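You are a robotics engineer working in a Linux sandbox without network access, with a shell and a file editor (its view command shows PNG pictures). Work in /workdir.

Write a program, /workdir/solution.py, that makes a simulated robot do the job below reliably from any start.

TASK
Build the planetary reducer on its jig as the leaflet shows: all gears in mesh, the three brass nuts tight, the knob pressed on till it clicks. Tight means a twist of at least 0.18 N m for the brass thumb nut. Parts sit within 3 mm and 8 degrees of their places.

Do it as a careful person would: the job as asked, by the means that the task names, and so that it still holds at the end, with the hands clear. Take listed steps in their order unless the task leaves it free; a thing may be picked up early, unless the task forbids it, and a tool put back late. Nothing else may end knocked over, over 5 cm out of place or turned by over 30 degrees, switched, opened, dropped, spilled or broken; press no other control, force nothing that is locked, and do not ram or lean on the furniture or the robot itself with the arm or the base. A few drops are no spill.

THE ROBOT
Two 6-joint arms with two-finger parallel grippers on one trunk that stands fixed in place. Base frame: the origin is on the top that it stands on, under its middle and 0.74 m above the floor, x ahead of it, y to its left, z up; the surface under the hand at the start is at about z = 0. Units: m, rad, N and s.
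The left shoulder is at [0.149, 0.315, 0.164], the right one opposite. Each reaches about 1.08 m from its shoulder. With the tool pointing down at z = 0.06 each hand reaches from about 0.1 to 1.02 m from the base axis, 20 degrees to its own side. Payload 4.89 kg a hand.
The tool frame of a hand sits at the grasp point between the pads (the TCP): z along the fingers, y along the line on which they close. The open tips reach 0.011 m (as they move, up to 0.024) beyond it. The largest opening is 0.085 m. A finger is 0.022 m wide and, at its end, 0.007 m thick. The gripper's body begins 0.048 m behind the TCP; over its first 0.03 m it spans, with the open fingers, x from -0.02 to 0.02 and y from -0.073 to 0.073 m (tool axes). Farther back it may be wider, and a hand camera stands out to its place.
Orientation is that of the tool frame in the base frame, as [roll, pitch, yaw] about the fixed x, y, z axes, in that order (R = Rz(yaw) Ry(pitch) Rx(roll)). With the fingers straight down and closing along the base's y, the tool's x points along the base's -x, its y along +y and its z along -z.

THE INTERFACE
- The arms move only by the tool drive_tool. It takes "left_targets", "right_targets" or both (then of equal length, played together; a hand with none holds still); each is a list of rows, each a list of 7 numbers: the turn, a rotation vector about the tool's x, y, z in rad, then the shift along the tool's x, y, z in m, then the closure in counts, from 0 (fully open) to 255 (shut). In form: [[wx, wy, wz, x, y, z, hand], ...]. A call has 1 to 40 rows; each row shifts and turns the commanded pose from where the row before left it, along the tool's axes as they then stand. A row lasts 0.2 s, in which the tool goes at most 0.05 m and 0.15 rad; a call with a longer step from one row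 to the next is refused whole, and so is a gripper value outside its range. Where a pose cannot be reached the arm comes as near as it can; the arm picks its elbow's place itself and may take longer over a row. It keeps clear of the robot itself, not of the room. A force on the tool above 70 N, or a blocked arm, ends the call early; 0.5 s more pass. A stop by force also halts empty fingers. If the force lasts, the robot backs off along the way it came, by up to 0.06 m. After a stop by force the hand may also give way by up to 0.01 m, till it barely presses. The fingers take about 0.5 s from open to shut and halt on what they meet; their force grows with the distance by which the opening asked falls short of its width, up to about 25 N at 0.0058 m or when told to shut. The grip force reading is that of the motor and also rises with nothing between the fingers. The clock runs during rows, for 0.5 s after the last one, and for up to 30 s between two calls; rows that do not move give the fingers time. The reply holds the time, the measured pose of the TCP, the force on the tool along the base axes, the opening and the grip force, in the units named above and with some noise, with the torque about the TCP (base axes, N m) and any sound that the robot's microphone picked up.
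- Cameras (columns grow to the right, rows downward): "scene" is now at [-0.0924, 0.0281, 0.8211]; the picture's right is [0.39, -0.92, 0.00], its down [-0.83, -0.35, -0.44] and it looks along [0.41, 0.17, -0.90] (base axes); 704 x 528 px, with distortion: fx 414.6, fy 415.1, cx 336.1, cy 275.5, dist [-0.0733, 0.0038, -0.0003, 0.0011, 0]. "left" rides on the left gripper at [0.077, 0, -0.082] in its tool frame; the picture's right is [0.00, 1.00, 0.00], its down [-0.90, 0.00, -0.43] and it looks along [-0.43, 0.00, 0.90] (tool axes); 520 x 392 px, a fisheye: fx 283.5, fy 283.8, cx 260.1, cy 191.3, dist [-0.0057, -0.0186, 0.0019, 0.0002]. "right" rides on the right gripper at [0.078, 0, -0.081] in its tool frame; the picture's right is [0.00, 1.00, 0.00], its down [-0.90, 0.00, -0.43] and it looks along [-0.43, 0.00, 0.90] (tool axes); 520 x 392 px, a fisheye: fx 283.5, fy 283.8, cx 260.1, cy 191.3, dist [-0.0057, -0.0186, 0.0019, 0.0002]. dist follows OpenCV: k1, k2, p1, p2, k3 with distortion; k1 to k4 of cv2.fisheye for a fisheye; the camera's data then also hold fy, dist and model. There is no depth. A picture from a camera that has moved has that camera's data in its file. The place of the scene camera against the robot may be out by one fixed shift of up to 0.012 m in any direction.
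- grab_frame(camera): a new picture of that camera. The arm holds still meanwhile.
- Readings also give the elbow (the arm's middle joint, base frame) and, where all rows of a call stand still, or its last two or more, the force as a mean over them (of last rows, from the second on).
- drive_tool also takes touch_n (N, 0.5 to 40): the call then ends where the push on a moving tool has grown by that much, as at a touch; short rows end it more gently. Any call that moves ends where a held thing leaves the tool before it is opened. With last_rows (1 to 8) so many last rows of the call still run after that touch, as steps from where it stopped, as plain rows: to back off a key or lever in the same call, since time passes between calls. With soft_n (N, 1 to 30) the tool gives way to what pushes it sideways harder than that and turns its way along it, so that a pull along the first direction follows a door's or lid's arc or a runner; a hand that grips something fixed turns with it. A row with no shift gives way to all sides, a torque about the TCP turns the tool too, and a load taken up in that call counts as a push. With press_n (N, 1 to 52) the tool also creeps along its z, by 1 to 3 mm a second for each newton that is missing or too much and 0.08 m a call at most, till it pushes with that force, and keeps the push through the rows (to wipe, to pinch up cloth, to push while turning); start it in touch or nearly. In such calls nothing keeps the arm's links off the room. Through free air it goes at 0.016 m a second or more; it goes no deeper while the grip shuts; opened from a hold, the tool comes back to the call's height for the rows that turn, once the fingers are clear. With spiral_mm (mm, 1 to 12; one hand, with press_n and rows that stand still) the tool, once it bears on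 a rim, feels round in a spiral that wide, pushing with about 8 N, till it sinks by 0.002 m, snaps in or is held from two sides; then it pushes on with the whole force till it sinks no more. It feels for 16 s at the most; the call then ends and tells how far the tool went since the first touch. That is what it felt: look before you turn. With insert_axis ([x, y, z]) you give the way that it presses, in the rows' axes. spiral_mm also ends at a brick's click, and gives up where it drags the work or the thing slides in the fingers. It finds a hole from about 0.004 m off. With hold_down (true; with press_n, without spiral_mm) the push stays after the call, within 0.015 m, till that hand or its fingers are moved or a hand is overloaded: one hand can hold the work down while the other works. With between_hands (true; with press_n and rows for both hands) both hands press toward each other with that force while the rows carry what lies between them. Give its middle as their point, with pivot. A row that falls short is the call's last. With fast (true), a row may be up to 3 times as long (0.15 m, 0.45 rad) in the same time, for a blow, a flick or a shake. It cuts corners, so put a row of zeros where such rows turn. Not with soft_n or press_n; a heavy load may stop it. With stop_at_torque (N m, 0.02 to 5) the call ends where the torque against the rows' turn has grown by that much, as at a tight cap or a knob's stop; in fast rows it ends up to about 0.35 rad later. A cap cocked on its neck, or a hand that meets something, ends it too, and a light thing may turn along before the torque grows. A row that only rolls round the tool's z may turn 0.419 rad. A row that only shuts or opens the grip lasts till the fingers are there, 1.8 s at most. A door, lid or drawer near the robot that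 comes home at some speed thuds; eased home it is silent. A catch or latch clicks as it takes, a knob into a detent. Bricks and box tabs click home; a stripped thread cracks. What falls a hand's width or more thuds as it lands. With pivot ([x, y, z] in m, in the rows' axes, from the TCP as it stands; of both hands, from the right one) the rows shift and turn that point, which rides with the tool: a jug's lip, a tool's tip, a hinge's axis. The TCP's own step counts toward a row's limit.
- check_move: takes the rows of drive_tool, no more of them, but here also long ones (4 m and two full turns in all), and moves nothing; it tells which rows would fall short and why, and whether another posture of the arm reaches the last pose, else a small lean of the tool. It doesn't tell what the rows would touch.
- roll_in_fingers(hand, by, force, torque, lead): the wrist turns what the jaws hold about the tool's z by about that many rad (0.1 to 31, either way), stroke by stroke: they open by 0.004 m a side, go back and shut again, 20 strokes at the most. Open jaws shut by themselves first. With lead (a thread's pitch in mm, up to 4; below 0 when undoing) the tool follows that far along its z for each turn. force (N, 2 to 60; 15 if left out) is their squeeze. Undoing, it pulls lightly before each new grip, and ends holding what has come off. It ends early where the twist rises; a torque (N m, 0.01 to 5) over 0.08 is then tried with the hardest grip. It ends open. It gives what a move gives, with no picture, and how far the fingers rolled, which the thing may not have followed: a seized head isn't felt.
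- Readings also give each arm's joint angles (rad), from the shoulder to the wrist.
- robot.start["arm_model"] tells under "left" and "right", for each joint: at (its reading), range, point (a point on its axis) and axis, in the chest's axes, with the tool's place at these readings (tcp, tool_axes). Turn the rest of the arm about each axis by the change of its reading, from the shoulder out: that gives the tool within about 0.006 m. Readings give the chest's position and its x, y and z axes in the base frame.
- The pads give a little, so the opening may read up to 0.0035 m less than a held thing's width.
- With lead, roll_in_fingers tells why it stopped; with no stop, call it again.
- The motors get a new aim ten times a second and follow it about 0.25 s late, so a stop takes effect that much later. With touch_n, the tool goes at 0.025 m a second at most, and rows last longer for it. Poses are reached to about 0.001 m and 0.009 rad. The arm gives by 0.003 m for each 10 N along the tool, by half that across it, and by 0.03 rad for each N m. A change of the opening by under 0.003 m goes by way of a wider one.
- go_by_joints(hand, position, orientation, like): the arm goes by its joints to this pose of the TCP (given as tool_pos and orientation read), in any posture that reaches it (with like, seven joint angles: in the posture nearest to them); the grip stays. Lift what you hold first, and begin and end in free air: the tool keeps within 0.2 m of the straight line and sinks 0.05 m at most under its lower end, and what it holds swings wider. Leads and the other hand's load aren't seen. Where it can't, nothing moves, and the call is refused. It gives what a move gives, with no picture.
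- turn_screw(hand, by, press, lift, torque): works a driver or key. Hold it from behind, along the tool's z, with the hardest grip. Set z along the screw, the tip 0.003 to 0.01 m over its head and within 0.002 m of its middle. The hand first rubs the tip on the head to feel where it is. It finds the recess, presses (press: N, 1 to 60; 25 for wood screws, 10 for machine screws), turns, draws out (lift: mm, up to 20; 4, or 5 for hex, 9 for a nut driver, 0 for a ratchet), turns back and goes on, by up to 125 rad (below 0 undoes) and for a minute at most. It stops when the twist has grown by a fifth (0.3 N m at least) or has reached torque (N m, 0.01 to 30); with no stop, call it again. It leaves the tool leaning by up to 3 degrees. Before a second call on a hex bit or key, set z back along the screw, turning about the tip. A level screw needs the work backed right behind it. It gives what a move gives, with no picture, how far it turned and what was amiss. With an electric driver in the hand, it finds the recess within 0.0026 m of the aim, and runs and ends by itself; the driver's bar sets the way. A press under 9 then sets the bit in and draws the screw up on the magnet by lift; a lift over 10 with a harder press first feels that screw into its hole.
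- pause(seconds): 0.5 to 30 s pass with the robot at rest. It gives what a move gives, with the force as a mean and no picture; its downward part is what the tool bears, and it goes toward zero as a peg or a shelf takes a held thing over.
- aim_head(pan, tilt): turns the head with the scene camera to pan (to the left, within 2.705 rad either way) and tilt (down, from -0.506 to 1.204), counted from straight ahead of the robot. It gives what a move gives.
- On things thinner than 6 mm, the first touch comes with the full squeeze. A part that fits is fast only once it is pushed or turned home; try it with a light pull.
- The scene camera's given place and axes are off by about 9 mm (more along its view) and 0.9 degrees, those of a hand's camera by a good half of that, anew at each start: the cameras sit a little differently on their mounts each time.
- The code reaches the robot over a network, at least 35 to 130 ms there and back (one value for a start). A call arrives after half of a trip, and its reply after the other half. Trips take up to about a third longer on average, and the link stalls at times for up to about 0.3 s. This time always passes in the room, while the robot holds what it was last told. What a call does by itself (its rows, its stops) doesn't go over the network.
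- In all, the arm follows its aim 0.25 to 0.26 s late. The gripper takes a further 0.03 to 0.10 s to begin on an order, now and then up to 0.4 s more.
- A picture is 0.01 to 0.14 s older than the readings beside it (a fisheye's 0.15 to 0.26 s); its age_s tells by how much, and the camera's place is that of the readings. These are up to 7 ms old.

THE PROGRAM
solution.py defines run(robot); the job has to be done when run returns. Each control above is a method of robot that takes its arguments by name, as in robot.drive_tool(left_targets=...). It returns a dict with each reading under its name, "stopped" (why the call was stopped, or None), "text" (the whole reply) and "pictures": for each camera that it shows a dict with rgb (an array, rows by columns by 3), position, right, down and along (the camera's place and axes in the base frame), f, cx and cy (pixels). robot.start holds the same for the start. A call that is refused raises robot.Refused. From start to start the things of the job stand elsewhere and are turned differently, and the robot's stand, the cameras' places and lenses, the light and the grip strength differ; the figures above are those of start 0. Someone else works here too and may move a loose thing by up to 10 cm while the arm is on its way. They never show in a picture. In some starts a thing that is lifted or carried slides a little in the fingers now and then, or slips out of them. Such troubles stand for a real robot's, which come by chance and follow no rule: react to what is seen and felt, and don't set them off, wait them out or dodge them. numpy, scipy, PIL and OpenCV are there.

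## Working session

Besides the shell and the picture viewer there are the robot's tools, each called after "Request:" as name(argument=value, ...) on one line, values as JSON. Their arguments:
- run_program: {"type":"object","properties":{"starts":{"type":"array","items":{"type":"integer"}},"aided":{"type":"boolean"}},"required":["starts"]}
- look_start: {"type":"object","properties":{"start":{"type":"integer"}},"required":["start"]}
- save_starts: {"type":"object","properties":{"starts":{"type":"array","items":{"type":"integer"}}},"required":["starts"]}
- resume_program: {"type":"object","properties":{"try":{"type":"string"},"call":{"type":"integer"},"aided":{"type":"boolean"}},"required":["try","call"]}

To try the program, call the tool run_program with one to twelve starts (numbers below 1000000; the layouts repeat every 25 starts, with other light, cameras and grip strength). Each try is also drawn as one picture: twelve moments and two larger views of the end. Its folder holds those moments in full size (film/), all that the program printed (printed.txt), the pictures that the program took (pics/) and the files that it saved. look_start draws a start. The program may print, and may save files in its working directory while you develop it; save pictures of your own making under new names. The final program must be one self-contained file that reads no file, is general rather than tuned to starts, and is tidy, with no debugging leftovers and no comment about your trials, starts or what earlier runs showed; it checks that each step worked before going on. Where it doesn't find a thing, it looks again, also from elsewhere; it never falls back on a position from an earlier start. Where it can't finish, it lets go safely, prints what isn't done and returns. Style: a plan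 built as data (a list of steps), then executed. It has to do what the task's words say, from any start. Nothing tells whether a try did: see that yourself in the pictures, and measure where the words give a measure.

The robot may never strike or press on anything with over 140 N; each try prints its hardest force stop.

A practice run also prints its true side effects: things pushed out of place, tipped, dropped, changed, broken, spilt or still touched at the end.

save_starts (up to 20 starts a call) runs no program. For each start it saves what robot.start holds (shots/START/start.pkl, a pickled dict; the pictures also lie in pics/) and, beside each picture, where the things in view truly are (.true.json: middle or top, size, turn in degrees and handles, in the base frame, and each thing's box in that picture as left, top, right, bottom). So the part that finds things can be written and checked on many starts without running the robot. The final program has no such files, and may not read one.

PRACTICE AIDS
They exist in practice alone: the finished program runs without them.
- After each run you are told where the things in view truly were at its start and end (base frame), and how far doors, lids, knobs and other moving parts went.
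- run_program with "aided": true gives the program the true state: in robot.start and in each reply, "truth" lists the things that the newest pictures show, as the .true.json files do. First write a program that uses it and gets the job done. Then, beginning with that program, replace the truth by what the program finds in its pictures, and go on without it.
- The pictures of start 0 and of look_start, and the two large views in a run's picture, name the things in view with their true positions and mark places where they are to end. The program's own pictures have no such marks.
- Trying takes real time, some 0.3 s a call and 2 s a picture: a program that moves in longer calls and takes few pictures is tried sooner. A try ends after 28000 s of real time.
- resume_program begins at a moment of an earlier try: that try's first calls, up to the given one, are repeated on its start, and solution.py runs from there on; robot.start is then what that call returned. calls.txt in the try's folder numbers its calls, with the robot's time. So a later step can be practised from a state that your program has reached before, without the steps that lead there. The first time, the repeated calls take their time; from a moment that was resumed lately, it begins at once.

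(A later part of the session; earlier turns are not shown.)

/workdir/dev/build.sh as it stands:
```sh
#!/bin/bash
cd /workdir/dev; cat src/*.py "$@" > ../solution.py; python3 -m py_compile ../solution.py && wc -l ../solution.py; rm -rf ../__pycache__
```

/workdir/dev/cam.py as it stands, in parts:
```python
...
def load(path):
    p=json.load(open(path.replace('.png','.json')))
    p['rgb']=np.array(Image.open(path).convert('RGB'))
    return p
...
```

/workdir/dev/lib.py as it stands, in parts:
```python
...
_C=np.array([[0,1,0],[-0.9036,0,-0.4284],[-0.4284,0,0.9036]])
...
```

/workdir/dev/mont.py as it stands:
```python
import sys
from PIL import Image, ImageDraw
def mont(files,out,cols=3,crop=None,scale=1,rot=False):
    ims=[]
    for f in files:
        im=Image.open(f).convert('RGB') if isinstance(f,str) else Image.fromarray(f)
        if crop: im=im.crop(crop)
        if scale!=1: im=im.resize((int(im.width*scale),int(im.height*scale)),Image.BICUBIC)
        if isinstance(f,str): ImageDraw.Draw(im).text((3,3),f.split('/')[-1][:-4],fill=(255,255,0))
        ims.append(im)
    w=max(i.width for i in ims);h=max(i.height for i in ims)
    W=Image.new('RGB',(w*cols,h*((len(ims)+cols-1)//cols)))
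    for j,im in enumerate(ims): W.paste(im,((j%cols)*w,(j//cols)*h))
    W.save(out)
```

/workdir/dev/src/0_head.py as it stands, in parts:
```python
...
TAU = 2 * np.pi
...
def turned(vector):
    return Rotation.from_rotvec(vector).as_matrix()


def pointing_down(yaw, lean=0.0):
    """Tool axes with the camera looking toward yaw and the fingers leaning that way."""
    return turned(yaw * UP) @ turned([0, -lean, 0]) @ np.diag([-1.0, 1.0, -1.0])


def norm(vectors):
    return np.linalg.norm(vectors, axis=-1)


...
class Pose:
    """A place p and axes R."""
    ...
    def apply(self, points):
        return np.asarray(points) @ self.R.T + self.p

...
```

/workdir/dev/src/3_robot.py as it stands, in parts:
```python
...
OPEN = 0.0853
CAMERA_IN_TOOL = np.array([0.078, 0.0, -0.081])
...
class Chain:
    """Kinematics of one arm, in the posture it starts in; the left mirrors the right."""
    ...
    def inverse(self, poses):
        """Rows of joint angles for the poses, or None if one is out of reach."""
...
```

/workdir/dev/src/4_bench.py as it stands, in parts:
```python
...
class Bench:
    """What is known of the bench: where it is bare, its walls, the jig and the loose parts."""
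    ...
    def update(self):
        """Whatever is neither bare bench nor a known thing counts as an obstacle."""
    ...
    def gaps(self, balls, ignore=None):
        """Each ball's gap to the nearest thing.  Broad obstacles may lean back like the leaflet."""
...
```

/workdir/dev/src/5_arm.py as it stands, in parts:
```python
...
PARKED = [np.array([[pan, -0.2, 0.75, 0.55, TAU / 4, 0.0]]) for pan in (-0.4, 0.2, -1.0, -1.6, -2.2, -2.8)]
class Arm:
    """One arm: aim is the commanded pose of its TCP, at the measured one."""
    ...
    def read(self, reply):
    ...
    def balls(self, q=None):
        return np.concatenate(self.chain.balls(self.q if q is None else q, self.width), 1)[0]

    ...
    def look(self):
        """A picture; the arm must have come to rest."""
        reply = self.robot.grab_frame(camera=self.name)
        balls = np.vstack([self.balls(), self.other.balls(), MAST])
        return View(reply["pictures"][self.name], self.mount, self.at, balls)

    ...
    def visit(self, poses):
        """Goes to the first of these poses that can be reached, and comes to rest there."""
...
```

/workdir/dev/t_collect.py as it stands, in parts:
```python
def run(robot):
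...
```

```bash
cd /workdir && cat dev/src/4_bench.py dev/src/5_arm.py dev/t_collect.py dev/lib.py
```

```text
# ---------------------------------------------------------------- the bench

@dataclass(eq=False)
class Part:
    """A loose part as last seen on the bench."""
    kind: str
    pose: Pose

    def columns(self):
        """Upright cylinders (x, y, radius, top) that hold it."""
        shape = SHAPES[self.kind]
        if shape.radius < STUD_RADIUS:
            return [(*self.pose.p[:2], shape.radius, shape.height)]
        ears = self.pose.apply(STUD_RADIUS * heading(THIRDS))
        return [(*self.pose.p[:2], 0.044, shape.height)] + [(*ear[:2], 0.009, shape.height) for ear in ears]


class Bench:
    """What is known of the bench: where it is bare, its walls, the jig and the loose parts."""
    CELL = 0.002
    CORNER = np.array([-0.12, -0.6])
    GRID = np.stack(np.meshgrid(np.arange(-0.12, 0.9, CELL), np.arange(-0.6, 1.1, CELL), [0.0],
                                indexing="ij"), -1)[:, :, 0]
    LOW_THING, TALL_THING, LEAFLET_SLOPE = 0.05, 0.26, 1.7

    def __init__(self, walls):
        self.walls = walls
        self.bare = np.zeros(self.GRID.shape[:2], bool)
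        self.parts = []
        self.jig = None
        self.stack_top = JIG_TOP
        self.update()

    def within(self, centre, radius):
        return norm(self.GRID[..., :2] - np.asarray(centre)[:2]) < radius

    def jig_gap(self, points):
        """Level distance from the jig's plate; below 0 over it."""
        beyond = np.abs(self.jig.inverse().apply(points)[..., :2] - JIG_MIDDLE) - JIG_HALF
        return norm(np.maximum(beyond, 0)) + np.minimum(beyond.max(-1), 0)

    def signed_distance(self, taken):
        inside, outside = (cv2.distanceTransform(m.astype(np.uint8), cv2.DIST_L2, 5) for m in (taken, ~taken))
        return np.clip((outside - inside) * self.CELL, -1, 1)

    def update(self):
        """Whatever is neither bare bench nor a known thing counts as an obstacle."""
        for axis in (0, 1):
            wide = np.flatnonzero(self.bare.sum(1 - axis) * self.CELL > 0.08)
            if len(wide):
                self.walls[axis] = max(self.walls[axis], self.CORNER[axis] + wide[-1] * self.CELL - 0.02)
        for part in self.parts:
            shape = SHAPES[part.kind]
            self.bare |= self.within(part.pose.p, shape.radius + 0.004 + 0.4 * shape.height)
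        if self.jig is not None:
            self.bare |= self.jig_gap(self.GRID) < 0.012
        unknown = cv2.morphologyEx((~self.bare).astype(np.uint8), cv2.MORPH_OPEN, np.ones((5, 5)))
        broad = cv2.morphologyEx(unknown, cv2.MORPH_OPEN, np.ones((55, 55)))
        if self.jig is not None:
            broad[self.GRID[..., 0] < self.jig.p[0]] = 0
        self.low, self.tall = self.signed_distance(unknown > 0), self.signed_distance(broad > 0)

    def gaps(self, balls, ignore=None):
        """Each ball's gap to the nearest thing.  Broad obstacles may lean back like the leaflet."""
        centres, z = balls[..., :3], balls[..., 2]
        cells = np.clip(np.round((centres[..., :2] - self.CORNER) / self.CELL).astype(int),
                        0, np.array(self.bare.shape) - 1)
        low, tall = (field[cells[..., 0], cells[..., 1]] for field in (self.low, self.tall))
        gaps = [(self.walls - centres[..., :2]).min(-1), np.maximum(low, z - self.LOW_THING),
                np.maximum((z + self.LEAFLET_SLOPE * tall) / np.hypot(1, self.LEAFLET_SLOPE), z - self.TALL_THING)]
        columns = [column for part in self.parts if part is not ignore for column in part.columns()]
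        if self.jig is not None:
            gaps.append(np.maximum(self.jig_gap(centres), z - JIG_TOP))
            columns += [(*stud[:2], 0.003, STUD_TOP) for stud in self.jig.apply(STUD_RADIUS * heading(THIRDS))]
            columns.append((*self.jig.p[:2], 0.06, self.stack_top))
        for x, y, radius, top in columns:
            aside, above = np.hypot(centres[..., 0] - x, centres[..., 1] - y) - radius, z - top
            gaps.append(np.where((aside > 0) & (above > 0), np.hypot(aside, above), np.maximum(aside, above)))
        return np.min(gaps, axis=0) - balls[..., 3]


# ---------------------------------------------------------------- moving an arm

ROBOT_GAP, TRAVEL_GAP = 0.012, 0.012
PARKED = [np.array([[pan, -0.2, 0.75, 0.55, TAU / 4, 0.0]]) for pan in (-0.4, 0.2, -1.0, -1.6, -2.2, -2.8)]


class Arm:
    """One arm: aim is the commanded pose of its TCP, at the measured one."""

    def __init__(self, robot, name):
        self.robot, self.name = robot, name
        self.chain = Chain(robot.start["arm_model"][name])
        self.other = self.bench = None
        self.mount, self.calibrated = np.zeros(6), False
        self.opening = OPEN
        self.cargo = np.zeros((0, 4))
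        self.read(robot.start)
        self.aim = self.at

    def read(self, reply):
        def value(key):
            return np.array(reply[f"{self.name}_{key}"], float)

        self.at = Pose(value("tool_pos"), Rotation.from_euler("xyz", value("orientation")).as_matrix())
        self.q = np.delete(value("joint angles"), 2)[None]
        self.force, self.torque = value("wrist_force"), value("wrist_torque")
        self.width = float(value("grip_width"))
        self.said = reply["text"]

    def balls(self, q=None):
        return np.concatenate(self.chain.balls(self.q if q is None else q, self.width), 1)[0]

    def rows(self, poses):
        closure = float(np.clip(255 * (1 - self.opening / OPEN), 0, 255))
        steps = [before.inverse() @ after for before, after in zip([self.aim] + poses, poses)]
        return [[*Rotation.from_matrix(s.R).as_rotvec().tolist(), *s.p.tolist(), closure] for s in steps]

    def play(self, poses, **options):
        """Drives through the poses, one a row; tells whether a touch or a twist ended it."""
        for first in range(0, len(poses), 40):
            batch = poses[first:first + 40]
            try:
                reply = self.robot.drive_tool(**{f"{self.name}_targets": self.rows(batch)}, **options)
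            except self.robot.Refused as refusal:
                raise Blocked(f"a move was refused: {refusal}") from refusal
            self.read(reply)
            stop = reply["stopped"]
            self.aim = self.at if stop or "press_n" in options or "soft_n" in options else batch[-1]
            if stop and "left the tool" in stop:
                raise Slipped("the part slipped out of the fingers")
            if stop and ("passed its limit" in stop or "blocked" in stop or not options):
                raise Blocked(stop)
            if stop:
                return True
            if norm(self.at.p - self.aim.p) > 0.012:
                self.aim = self.at
                raise Blocked("the arm fell short of its aim")
        return False

    def move(self, *goals, step=0.03, rest=0, **options):
        """Straight from goal to goal; rest adds rows that stand still."""
        poses = []
        for goal in goals:
            poses += line(poses[-1] if poses else self.aim, goal, step)
        return self.play(poses + poses[-1:] * rest, **options)

    def rest(self, rows=2, **options):
        return self.play([self.aim] * rows, **options)

    def set_opening(self, width):
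        self.opening = width
        self.rest(1)

    def look(self):
        """A picture; the arm must have come to rest."""
        reply = self.robot.grab_frame(camera=self.name)
        balls = np.vstack([self.balls(), self.other.balls(), MAST])
        return View(reply["pictures"][self.name], self.mount, self.at, balls)

    def viewpoint(self, target, yaw, lean, distance, below_middle=0.0):
        """The pose from which the camera sees the target at this distance."""
        axes = pointing_down(yaw, lean)
        pitch = CAMERA_PITCH + below_middle
        sight = np.array([-np.sin(pitch), 0, np.cos(pitch)])
        return Pose(target - axes @ (distance * sight + CAMERA_IN_TOOL), axes)

    def gaps(self, q, width=None, other_q=None, ignore=None):
        """Least gaps to the robot itself and to the things around, for each row of q."""
        inner, outer, hand = self.chain.balls(q, self.width if width is None else width)
        hand = np.concatenate([hand, self.chain.carried(q, self.cargo)], 1)
        moving = np.concatenate([inner[:, 4:], outer, hand], 1)
        own = [ball_gaps(moving, np.vstack([self.other.balls(other_q), MAST])),
               ball_gaps(hand, inner), ball_gaps(hand[:, 8:], outer[:, :14]), ball_gaps(outer[:, 14:], inner)]
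        around = self.bench.gaps(moving[:, 3:], ignore)
        return np.concatenate(own, 1).min(1), around.min(1)

    def ways(self, goal):
        """Joint paths to the goal: up, across and down again, the simplest first."""
        def swing(start, end):
            places, axes = self.chain.forward(np.linspace(start, end, 20))
            turns = norm(Rotation.from_matrix(np.swapaxes(axes[:-1], 1, 2) @ axes[1:]).as_rotvec())
            rate = max(norm(np.diff(places, axis=0)).max() / 0.04, turns.max() / 0.135)
            return np.linspace(start, end, int(np.ceil(19 * rate)) + 2)[1:]

        chance = np.random.default_rng(0)
        for height in (0.0, 0.09, 0.12, 0.15, 0.19, 0.25, 0.33) + (0.2, 0.35) * 15:
            start, end = (pose.at_height(max(pose.p[2], height)) for pose in (self.aim, goal))
            rise = self.chain.inverse([self.aim] + line(self.aim, start))
            fall = self.chain.inverse([end] + line(end, goal))
            if rise is None or fall is None:
                continue
            across = swing(rise[-1], fall[0])
            if height in (0.2, 0.35):
                via = (rise[-1] + fall[0]) / 2 + chance.normal(size=6) * [0.3, 0.3, 0.3, 0.3, 0.1, 0.5]
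                via = np.clip(via, self.chain.low + 0.3, self.chain.high - 0.3)
                across = np.vstack([swing(rise[-1], via), swing(via, fall[0])])
            yield rise, across, fall

    def travel(self, goal, rest=0):
        """Goes to the goal by a way that keeps clear of everything."""
        for rise, across, fall in self.ways(goal):
            path = np.vstack([rise, across, fall])
            own, around = self.gaps(path)
            level = around[len(rise) - 1:len(rise) + len(across)]
            if (own.min() > min(ROBOT_GAP, own[0] - 0.002, own[-1] - 0.002) and level.min() > TRAVEL_GAP
                    and around.min() > min(TRAVEL_GAP, around[0] - 0.002, around[-1] - 0.002)):
                lift = [rise[1:], rise[-1:]] if len(rise) > 1 else []
                drop = [fall] if len(fall) > 1 else []
                poses = self.chain.poses(np.vstack(lift + [across] + drop))
                self.play(poses + poses[-1:] * rest)
                return
        raise Blocked(f"the {self.name} arm has no clear way to {np.round(goal.p, 3)}")

    def parking_places(self):
        """Upright postures that are clear of the room; where it stands now comes first."""
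        return [self.q] + [q for q in PARKED if self.gaps(q, other_q=PARKED[0])[1][0] > 0.03]

    def room_for(self, poses, width=None, ignore=None):
        """(gap to the robot, gap to things, posture of the other arm) for these poses, or None."""
        q = self.chain.inverse(poses)
        if q is None:
            return None
        best = None
        for parked in self.other.parking_places():
            own, around = (gap.min() for gap in self.gaps(q, width, parked, ignore))
            if around < 0:
                return None
            if best is None or own > best[0] + 0.01:
                best = own, around, parked
            if own > 0.05:
                break
        return best if best[0] > ROBOT_GAP else None

    def park(self, q=PARKED[0]):
        if np.abs(q - self.q).max() > 0.05:
            self.travel(self.chain.poses(q)[0])

    def visit(self, poses):
        """Goes to the first of these poses that can be reached, and comes to rest there."""
        for pose in poses:
            room = self.room_for([pose])
            if room and room[1] > TRAVEL_GAP:
                self.make_room(room[2])
                try:
                    return self.travel(pose, rest=3)
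                except Blocked:
                    continue
        raise Blocked(f"the {self.name} arm reaches none of the places to look from")

    def make_room(self, parked):
        """Has the other arm go to this posture, backing off first if it is in the way."""
        try:
            self.other.park(parked)
        except Blocked:
            self.park()
            self.other.park(parked)


def run(robot):
    L,R=Arm(robot,'left'),Arm(robot,'right'); L.other,R.other=R,L
    b=np.vstack([L.balls(),R.balls()]); bench=Bench((b[:,:2]+b[:,3:]).max(0)+0.015); L.bench=R.bench=bench
    views=[]
    def shot(A,tag):
        v=A.look(); views.append((tag,A.name,v.picture,v.tool.p,v.tool.R,v.balls))
    T={}
    def truth(r):
        for t in r.get('truth',[]): T[(t['name'],tuple(t['centre']))]=t
    shot(L,'start'); shot(R,'start')
    L.park()
    for y,lean in ((-0.33,0),(-0.13,0),(0.07,0),(0.27,0),(0.36,0.5)):
        try: R.visit([Pose(np.array([0.33,y,0.30]),pointing_down(TAU/4,lean))]); shot(R,'survey')
        except Trouble as e: print(y,e)
    for x,y,yaw,lean in ((0.3,0.2,2.6,0.2),(0.28,-0.1,2.8,0.2),(0.4,0.1,0,0)):
        try: R.visit([Pose(np.array([x,y,0.30]),pointing_down(yaw,lean))]); shot(R,'extra')
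        except Trouble as e: print(y,e)
    pickle.dump(views,open('views.pkl','wb'))
import pickle
import glob,json,os,pickle,sys,time
from PIL import Image
from mont import mont
for _f in sorted(glob.glob('/workdir/dev/src/*.py')): exec(compile(open(_f).read(),_f,'exec'))
_C=np.array([[0,1,0],[-0.9036,0,-0.4284],[-0.4284,0,0.9036]])
def loadpic(path):
    p=json.load(open(path.replace('.png','.json'))); p['rgb']=np.array(Image.open(path).convert('RGB')); return p
def mkview(path,mount=np.zeros(6),width=OPEN):
    p=loadpic(path); A=np.array([p['right'],p['down'],p['along']]); R=Rotation.from_matrix(A.T@_C).as_matrix()
    tool=Pose(np.array(p['position'])-R@CAMERA_IN_TOOL,R); b=hand_balls(width); b[:,:3]=tool.apply(b[:,:3])
    v=View(p,mount,tool,b); v.path=path; return v
def overlay(v,items,k=4,half=None,g=0.6,size=380,centre=None):
    pts=[];cols=[]
    for it in items:
        try: t=v.trace(it[0],it[1],1.5,*it[2:])
        except Trouble: continue
        pts.append(t.pixels-t.offset[:,None]*t.normals); cols+=[((0,255,255) if o else (255,0,255)) if w>0.5 and abs(d)<0.9 else (255,0,0) for w,d,o in zip(t.weight,t.offset,t.outline)]
    if not pts: return cv2.resize(v.picture['rgb'],(size,size))
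    pts=np.vstack(pts); c=(pts.min(0)+pts.max(0))/2; half=half or (pts.max(0)-pts.min(0)).max()/2+10; k=size/2/half
    M=np.array([[k,0,size/2-k*c[0]],[0,k,size/2-k*c[1]]])
    im=cv2.warpAffine((255*(v.rgb/255)**g).astype(np.uint8),M,(size,size),flags=cv2.INTER_CUBIC)
    for p,col in zip(pts,cols): cv2.circle(im,tuple(np.round((p*k+M[:,2])*16).astype(int)),12,col,-1,cv2.LINE_AA,4)
    return im
def contours(views,shape,pose):
    """per (z, radius band) estimate of dr, dz"""
    rows=[]
    for v in views:
        t=v.trace(shape,pose,3)
        e=np.array([np.argmin(norm(shape.rims[:,:3]-q)) for q in t.points]); on=norm(shape.rims[e,:3]-t.points)<1e-9
        out=np.cross(np.c_[shape.rims[e,3:5],np.zeros(len(e))],UP)
        P=pose.apply(t.points); b=v.project(P)
        jr=((v.project(P+out@pose.R.T*1e-3)-b)*t.normals).sum(1); jz=((v.project(P+pose.R[:,2]*1e-3)-b)*t.normals).sum(1)
        rows.append(np.c_[t.points[:,2],norm(t.points[:,:2]),jr,jz,t.offset,t.weight,t.outline][on])
    return np.vstack(rows)
def report(rows,bands):
    for z in np.unique(rows[:,0]):
        for a,b in zip(bands[:-1],bands[1:]):
            m=rows[(rows[:,0]==z)&(rows[:,1]>=a/1000)&(rows[:,1]<b/1000)&(rows[:,5]>0.5)]
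            if len(m)>15:
                s=least_squares(lambda x:np.r_[m[:,2:4]@x-m[:,4],0.3*x],[0,0],loss='cauchy',f_scale=0.3)
                print(f'   z={z*1000:.1f} r {a}-{b}: n={len(m)} grow {s.x[0]:+.2f} dz {s.x[1]:+.2f} res {np.median(np.abs(s.fun)):.2f}')
from scipy.spatial import cKDTree
def tune(make,x0,sets,freedom=None,rounds=4,prior=2.0):
    """sets: list of [views,pose,mount or None]; x in mm"""
    freedom=ON_BENCH if freedom is None else freedom
    x=np.array(x0,float)
    for r in range(rounds):
        S=make(*x/1000); data=[]
        for s in sets:
            s[1]=fit(s[0],S,s[1],freedom,mount=s[2]).pose
            for v in s[0]: data.append((v,s[1],v.trace(S,s[1],3 if r<2 else 1.5),s))
        def res(S2):
            out=[]
            for v,pose,t,_ in data:
                pts,px,nm,o=v.edges(S2,pose)
                base=t.pixels-t.offset[:,None]*t.normals
                d,i=cKDTree(np.c_[px,nm*3]).query(np.c_[base,t.normals*3])
                out.append(np.where(d<2,((px[i]-base)*nm[i]).sum(1)*np.sign((nm[i]*t.normals).sum(1)),0))
            return np.concatenate(out)
        Jm=np.array([(res(make(*(x+0.2*e)/1000))-res(make(*(x-0.2*e)/1000)))/0.4 for e in np.eye(len(x))]).T
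        cols=[]
        for s in sets:
            for k in np.flatnonzero(np.r_[freedom,np.ones(6)*(s[2] is not None)]):
                c=[]
                for v,pose,t,s2 in data:
                    if s2 is not s: c.append(np.zeros(len(t.points))); continue
                    e=np.zeros(12); e[k]=1e-4; b=v.project(pose.apply(t.points))
                    if s[2] is not None: v.set_mount(s[2]+e[6:])
                    c.append(((v.project(Pose(pose.p+e[:3],turned(e[3:6])@pose.R).apply(t.points))-b)*t.normals).sum(1)*10)
                    if s[2] is not None: v.set_mount(s[2])
                cols.append(np.concatenate(c))
        A=np.c_[Jm,np.array(cols).T]; y=np.concatenate([t.offset for _,_,t,_ in data]); w=np.sqrt(np.concatenate([t.weight*np.where(t.outline,1,.4) for _,_,t,_ in data]))
        s=least_squares(lambda u:np.r_[w*(A@u-y),u/prior],np.zeros(A.shape[1]),loss='cauchy',f_scale=0.4 if r>1 else 1)
        x+=s.x[:len(x)]; print(np.round(x,2),'med',np.median(np.abs(s.fun)).round(3))
    return make(*x/1000)
```

View /workdir/start0/pics/000_scene.png

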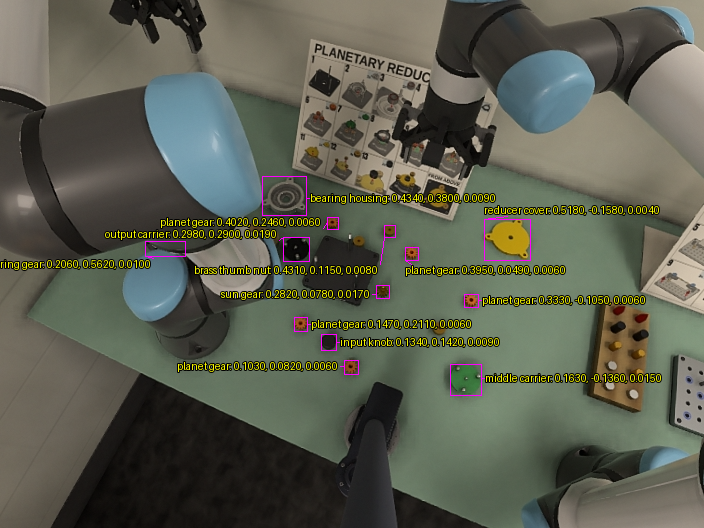

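```bash
cd /workdir && ls v | head -80; ls shots/0 shots/0/pics; python3 -c "
import pickle
s=pickle.load(open('shots/0/start.pkl','rb'))
print(s.keys())
import json,glob
for f in glob.glob('shots/0/pics/*scene*.true.json'):
    for t in json.load(open(f)): print(t)
"
```

```text
a.png
b.png
leaf.png
m0.png
m1.png
m2.png
shots/0:
pics
start.pkl

shots/0/pics:
000_left.json
000_left.png
000_left.true.json
000_right.json
000_right.png
000_right.true.json
000_scene.json
000_scene.png
000_scene.true.json
dict_keys(['stopped', 'text', 'time', 'left_tool_pos', 'left_orientation', 'left_wrist_force', 'left_wrist_torque', 'left_grip_width', 'left_grip_force', 'left_joint angles', 'left_elbow', 'right_tool_pos', 'right_orientation', 'right_wrist_force', 'right_wrist_torque', 'right_grip_width', 'right_grip_force', 'right_joint angles', 'right_elbow', 'chest position', 'chest axes', 'head pan, tilt', 'pictures', 'arm_model'])
time_s
things
```

View /workdir/v/leaf.png

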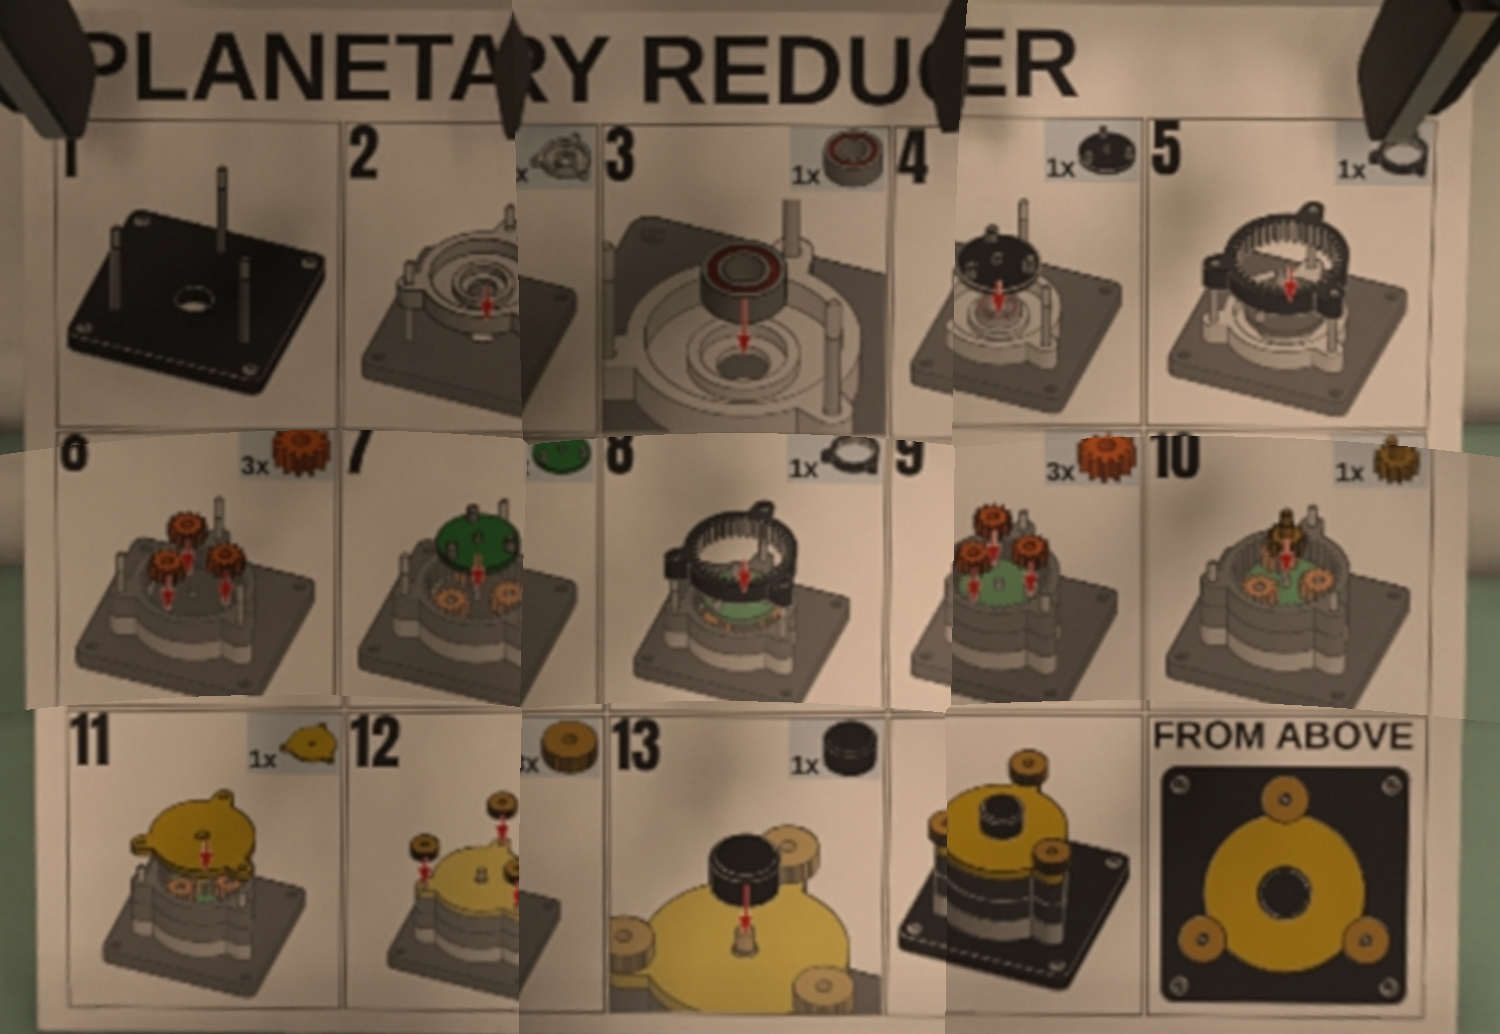

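```bash
cd /workdir && cat > dev/mock.py <<'EOF'
from lib import *
class Mock:
    """kinematic stand-in: no contact, blank pictures"""
    class Refused(Exception): pass
    def __init__(s,n):
        s.start=pickle.load(open(f'/workdir/shots/{n}/start.pkl','rb')); s.st=dict(s.start); s.ch={h:Chain(s.start['arm_model'][h]) for h in('left','right')}
        s.pose={h:Pose(np.array(s.start[h+'_tool_pos']),Rotation.from_euler('xyz',s.start[h+'_orientation']).as_matrix()) for h in s.ch}; s.rows=0; s.calls=0
    def drive_tool(s,left_targets=None,right_targets=None,**o):
        s.calls+=1
        for h,rows in (('left',left_targets),('right',right_targets)):
            if rows is None: continue
            assert len(rows)<=40
            for r in rows:
                s.rows+=1
                if norm(np.array(r[3:6]))>0.0501 or norm(np.array(r[:3]))>0.1501: raise s.Refused('long row %s'%np.round(r,3))
                s.pose[h]=s.pose[h]@Pose(np.array(r[3:6]),turned(r[:3]))
            q=s.ch[h].inverse([s.pose[h]])[0]
            s.st[h+'_tool_pos']=s.pose[h].p; s.st[h+'_orientation']=Rotation.from_matrix(s.pose[h].R).as_euler('xyz'); s.st[h+'_joint angles']=np.insert(q,2,0); s.st[h+'_grip_width']=OPEN*(1-r[6]/255)
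        return dict(s.st,stopped=None,text='')
    def grab_frame(s,camera):
        p=dict(s.start['pictures'][camera]); T=s.pose[camera]; A=_C@T.R.T
        p.update(position=T.apply(CAMERA_IN_TOOL),right=A[0],down=A[1],along=A[2]); return dict(s.st,pictures={camera:p})
from lib import _C
EOF
cd dev && cat > /tmp/t.py <<'EOF'
import sys; sys.path.insert(0,'/workdir/dev')
from mock import *
for n in range(13):
    robot=Mock(n)
    L,R=Arm(robot,'left'),Arm(robot,'right'); L.other,R.other=R,L
    b=np.vstack([L.balls(),R.balls()]); bench=Bench((b[:,:2]+b[:,3:]).max(0)+0.015); L.bench=R.bench=bench
    print(n,np.round(bench.walls,3),np.round(L.at.p,2),np.round(R.at.p,2),np.round(L.gaps(L.q),3).ravel(),np.round(R.gaps(R.q),3).ravel(), np.round(L.gaps(PARKED[0]),3).ravel(), round(L.q[0,0],2))
EOF
python3 /tmp/t.py
```

```text
0 [0.494 0.666] [0.44 0.56 0.37] [0.38 0.06 0.31] [ 0.098 -0.148] [ 0.112 -0.148] [ 0.089 -0.148] -0.7
1 [0.488 0.664] [0.43 0.56 0.34] [0.39 0.05 0.33] [ 0.097 -0.148] [ 0.112 -0.148] [ 0.089 -0.148] -0.71
2 [0.593 0.497] [0.54 0.17 0.34] [ 0.53 -0.19  0.38] [ 0.112 -0.148] [ 0.112 -0.148] [ 0.089 -0.148] 0.24
3 [0.531 0.899] [0.16 0.8  0.31] [0.47 0.03 0.3 ] [ 0.112 -0.148] [ 0.112 -0.148] [ 0.089 -0.148] -1.66
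4 [0.532 0.585] [0.45 0.43 0.29] [0.47 0.02 0.32] [ 0.107 -0.148] [ 0.112 -0.148] [ 0.089 -0.148] -0.38
5 [0.465 0.884] [0.32 0.79 0.37] [0.39 0.05 0.3 ] [ 0.101 -0.148] [ 0.112 -0.148] [ 0.089 -0.148] -1.27
6 [0.532 0.605] [0.4  0.48 0.29] [0.47 0.02 0.31] [ 0.101 -0.148] [ 0.112 -0.148] [ 0.089 -0.148] -0.57
7 [0.583 0.497] [0.51 0.22 0.37] [ 0.52 -0.2   0.37] [ 0.112 -0.148] [ 0.112 -0.148] [ 0.089 -0.148] 0.13
8 [0.455 0.892] [0.15 0.8  0.31] [0.39 0.   0.35] [ 0.112 -0.148] [ 0.112 -0.148] [ 0.089 -0.148] -1.68
9 [0.617 0.596] [0.42 0.46 0.32] [ 0.56 -0.05  0.36] [ 0.103 -0.148] [ 0.112 -0.148] [ 0.089 -0.148] -0.48
10 [0.478 0.616] [0.42 0.49 0.29] [0.39 0.02 0.36] [ 0.101 -0.148] [ 0.112 -0.148] [ 0.089 -0.148] -0.57
11 [0.536 0.849] [0.31 0.75 0.37] [0.47 0.06 0.29] [ 0.101 -0.148] [ 0.112 -0.148] [ 0.089 -0.148] -1.26
12 [0.626 0.611] [0.57 0.45 0.33] [ 0.47 -0.02  0.3 ] [ 0.11  -0.148] [ 0.112 -0.148] [ 0.089 -0.148] -0.32
```

```bash
cd /workdir/dev && python3 - <<'EOF'
s=open('src/4_bench.py').read()
s=s.replace("""        if self.jig is not None:
            broad[self.GRID[..., 0] < self.jig.p[0]] = 0
""","""        broad[self.GRID[..., 0] < self.OWN_ROOM] = 0
""").replace("LOW_THING, TALL_THING, LEAFLET_SLOPE = 0.05, 0.26, 1.7","LOW_THING, TALL_THING, LEAFLET_SLOPE, OWN_ROOM = 0.05, 0.26, 1.7, 0.33")
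open('src/4_bench.py','w').write(s)
EOF
cat > /tmp/t.py <<'EOF'
import sys; sys.path.insert(0,'/workdir/dev')
import mock,lib,os
os.chdir('/tmp')
exec(open('/workdir/dev/t_collect.py').read(),lib.__dict__)
import time
for n in range(13):
    robot=mock.Mock(n); t=time.time()
    try: lib.run(robot)
    except lib.Trouble as e: print('  FAIL',e)
    print(n,robot.calls,robot.rows,round(time.time()-t,1))
EOF
python3 /tmp/t.py
```

```text
0 9 155 0.3
1 9 162 0.3
  FAIL the left arm has no clear way to [0.315 0.382 0.673]
2 0 0 0.4
3 9 164 0.3
4 9 156 0.3
0.1 the right arm reaches none of the places to look from
5 8 132 0.3
6 9 157 0.3
  FAIL the left arm has no clear way to [0.315 0.382 0.673]
7 0 0 0.2
0.36 the right arm reaches none of the places to look from
0.1 the right arm reaches none of the places to look from
8 7 127 0.3
9 9 154 0.2
0.1 the right arm reaches none of the places to look from
10 8 133 0.3
11 9 160 0.2
12 9 155 0.2
```

```bash
cd /workdir/dev && cat > t_collect.py <<'EOF'


def run(robot):
    L,R=Arm(robot,'left'),Arm(robot,'right'); L.other,R.other=R,L
    b=np.vstack([L.balls(),R.balls()]); bench=Bench(np.maximum((b[:,:2]+b[:,3:]).max(0)+0.015,[0.55,L.chain.base[1]+0.2])); L.bench=R.bench=bench
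    views=[]
    def shot(A,tag):
        v=A.look(); views.append((tag,A.name,v.picture,v.tool.p,v.tool.R,v.balls))
    shot(L,'start'); shot(R,'start')
    for A,x,y,yaw,lean,tag in ((L,0.38,0.42,TAU/4,0,'survey'),(L,0.38,0.5,TAU/4,0.3,'survey'),(L,0.33,0.5,2.3,0.3,'survey'),
        (R,0.33,-0.33,TAU/4,0,'survey'),(R,0.33,-0.13,TAU/4,0,'survey'),(R,0.33,0.07,TAU/4,0,'survey'),(R,0.33,0.27,TAU/4,0,'survey'),
        (R,0.25,0.2,2.6,0.2,'extra'),(R,0.25,-0.1,2.8,0.2,'extra'),(R,0.4,0.1,0,0,'extra')):
        try: A.visit([Pose(np.array([x,y,0.30]),pointing_down(yaw,lean))]); shot(A,tag)
        except Trouble as e: print(x,y,e)
    pickle.dump(views,open('views.pkl','wb'))
import pickle
EOF
python3 /tmp/t.py && ./build.sh t_collect.py
```

```text
0 11 192 0.3
1 11 192 0.2
2 11 190 0.3
3 11 193 0.3
4 11 191 0.3
5 11 192 0.3
6 11 192 0.3
7 11 190 0.3
8 11 191 0.3
9 11 190 0.3
10 11 191 0.3
11 11 193 0.3
12 11 190 0.3
786 ../solution.py
```

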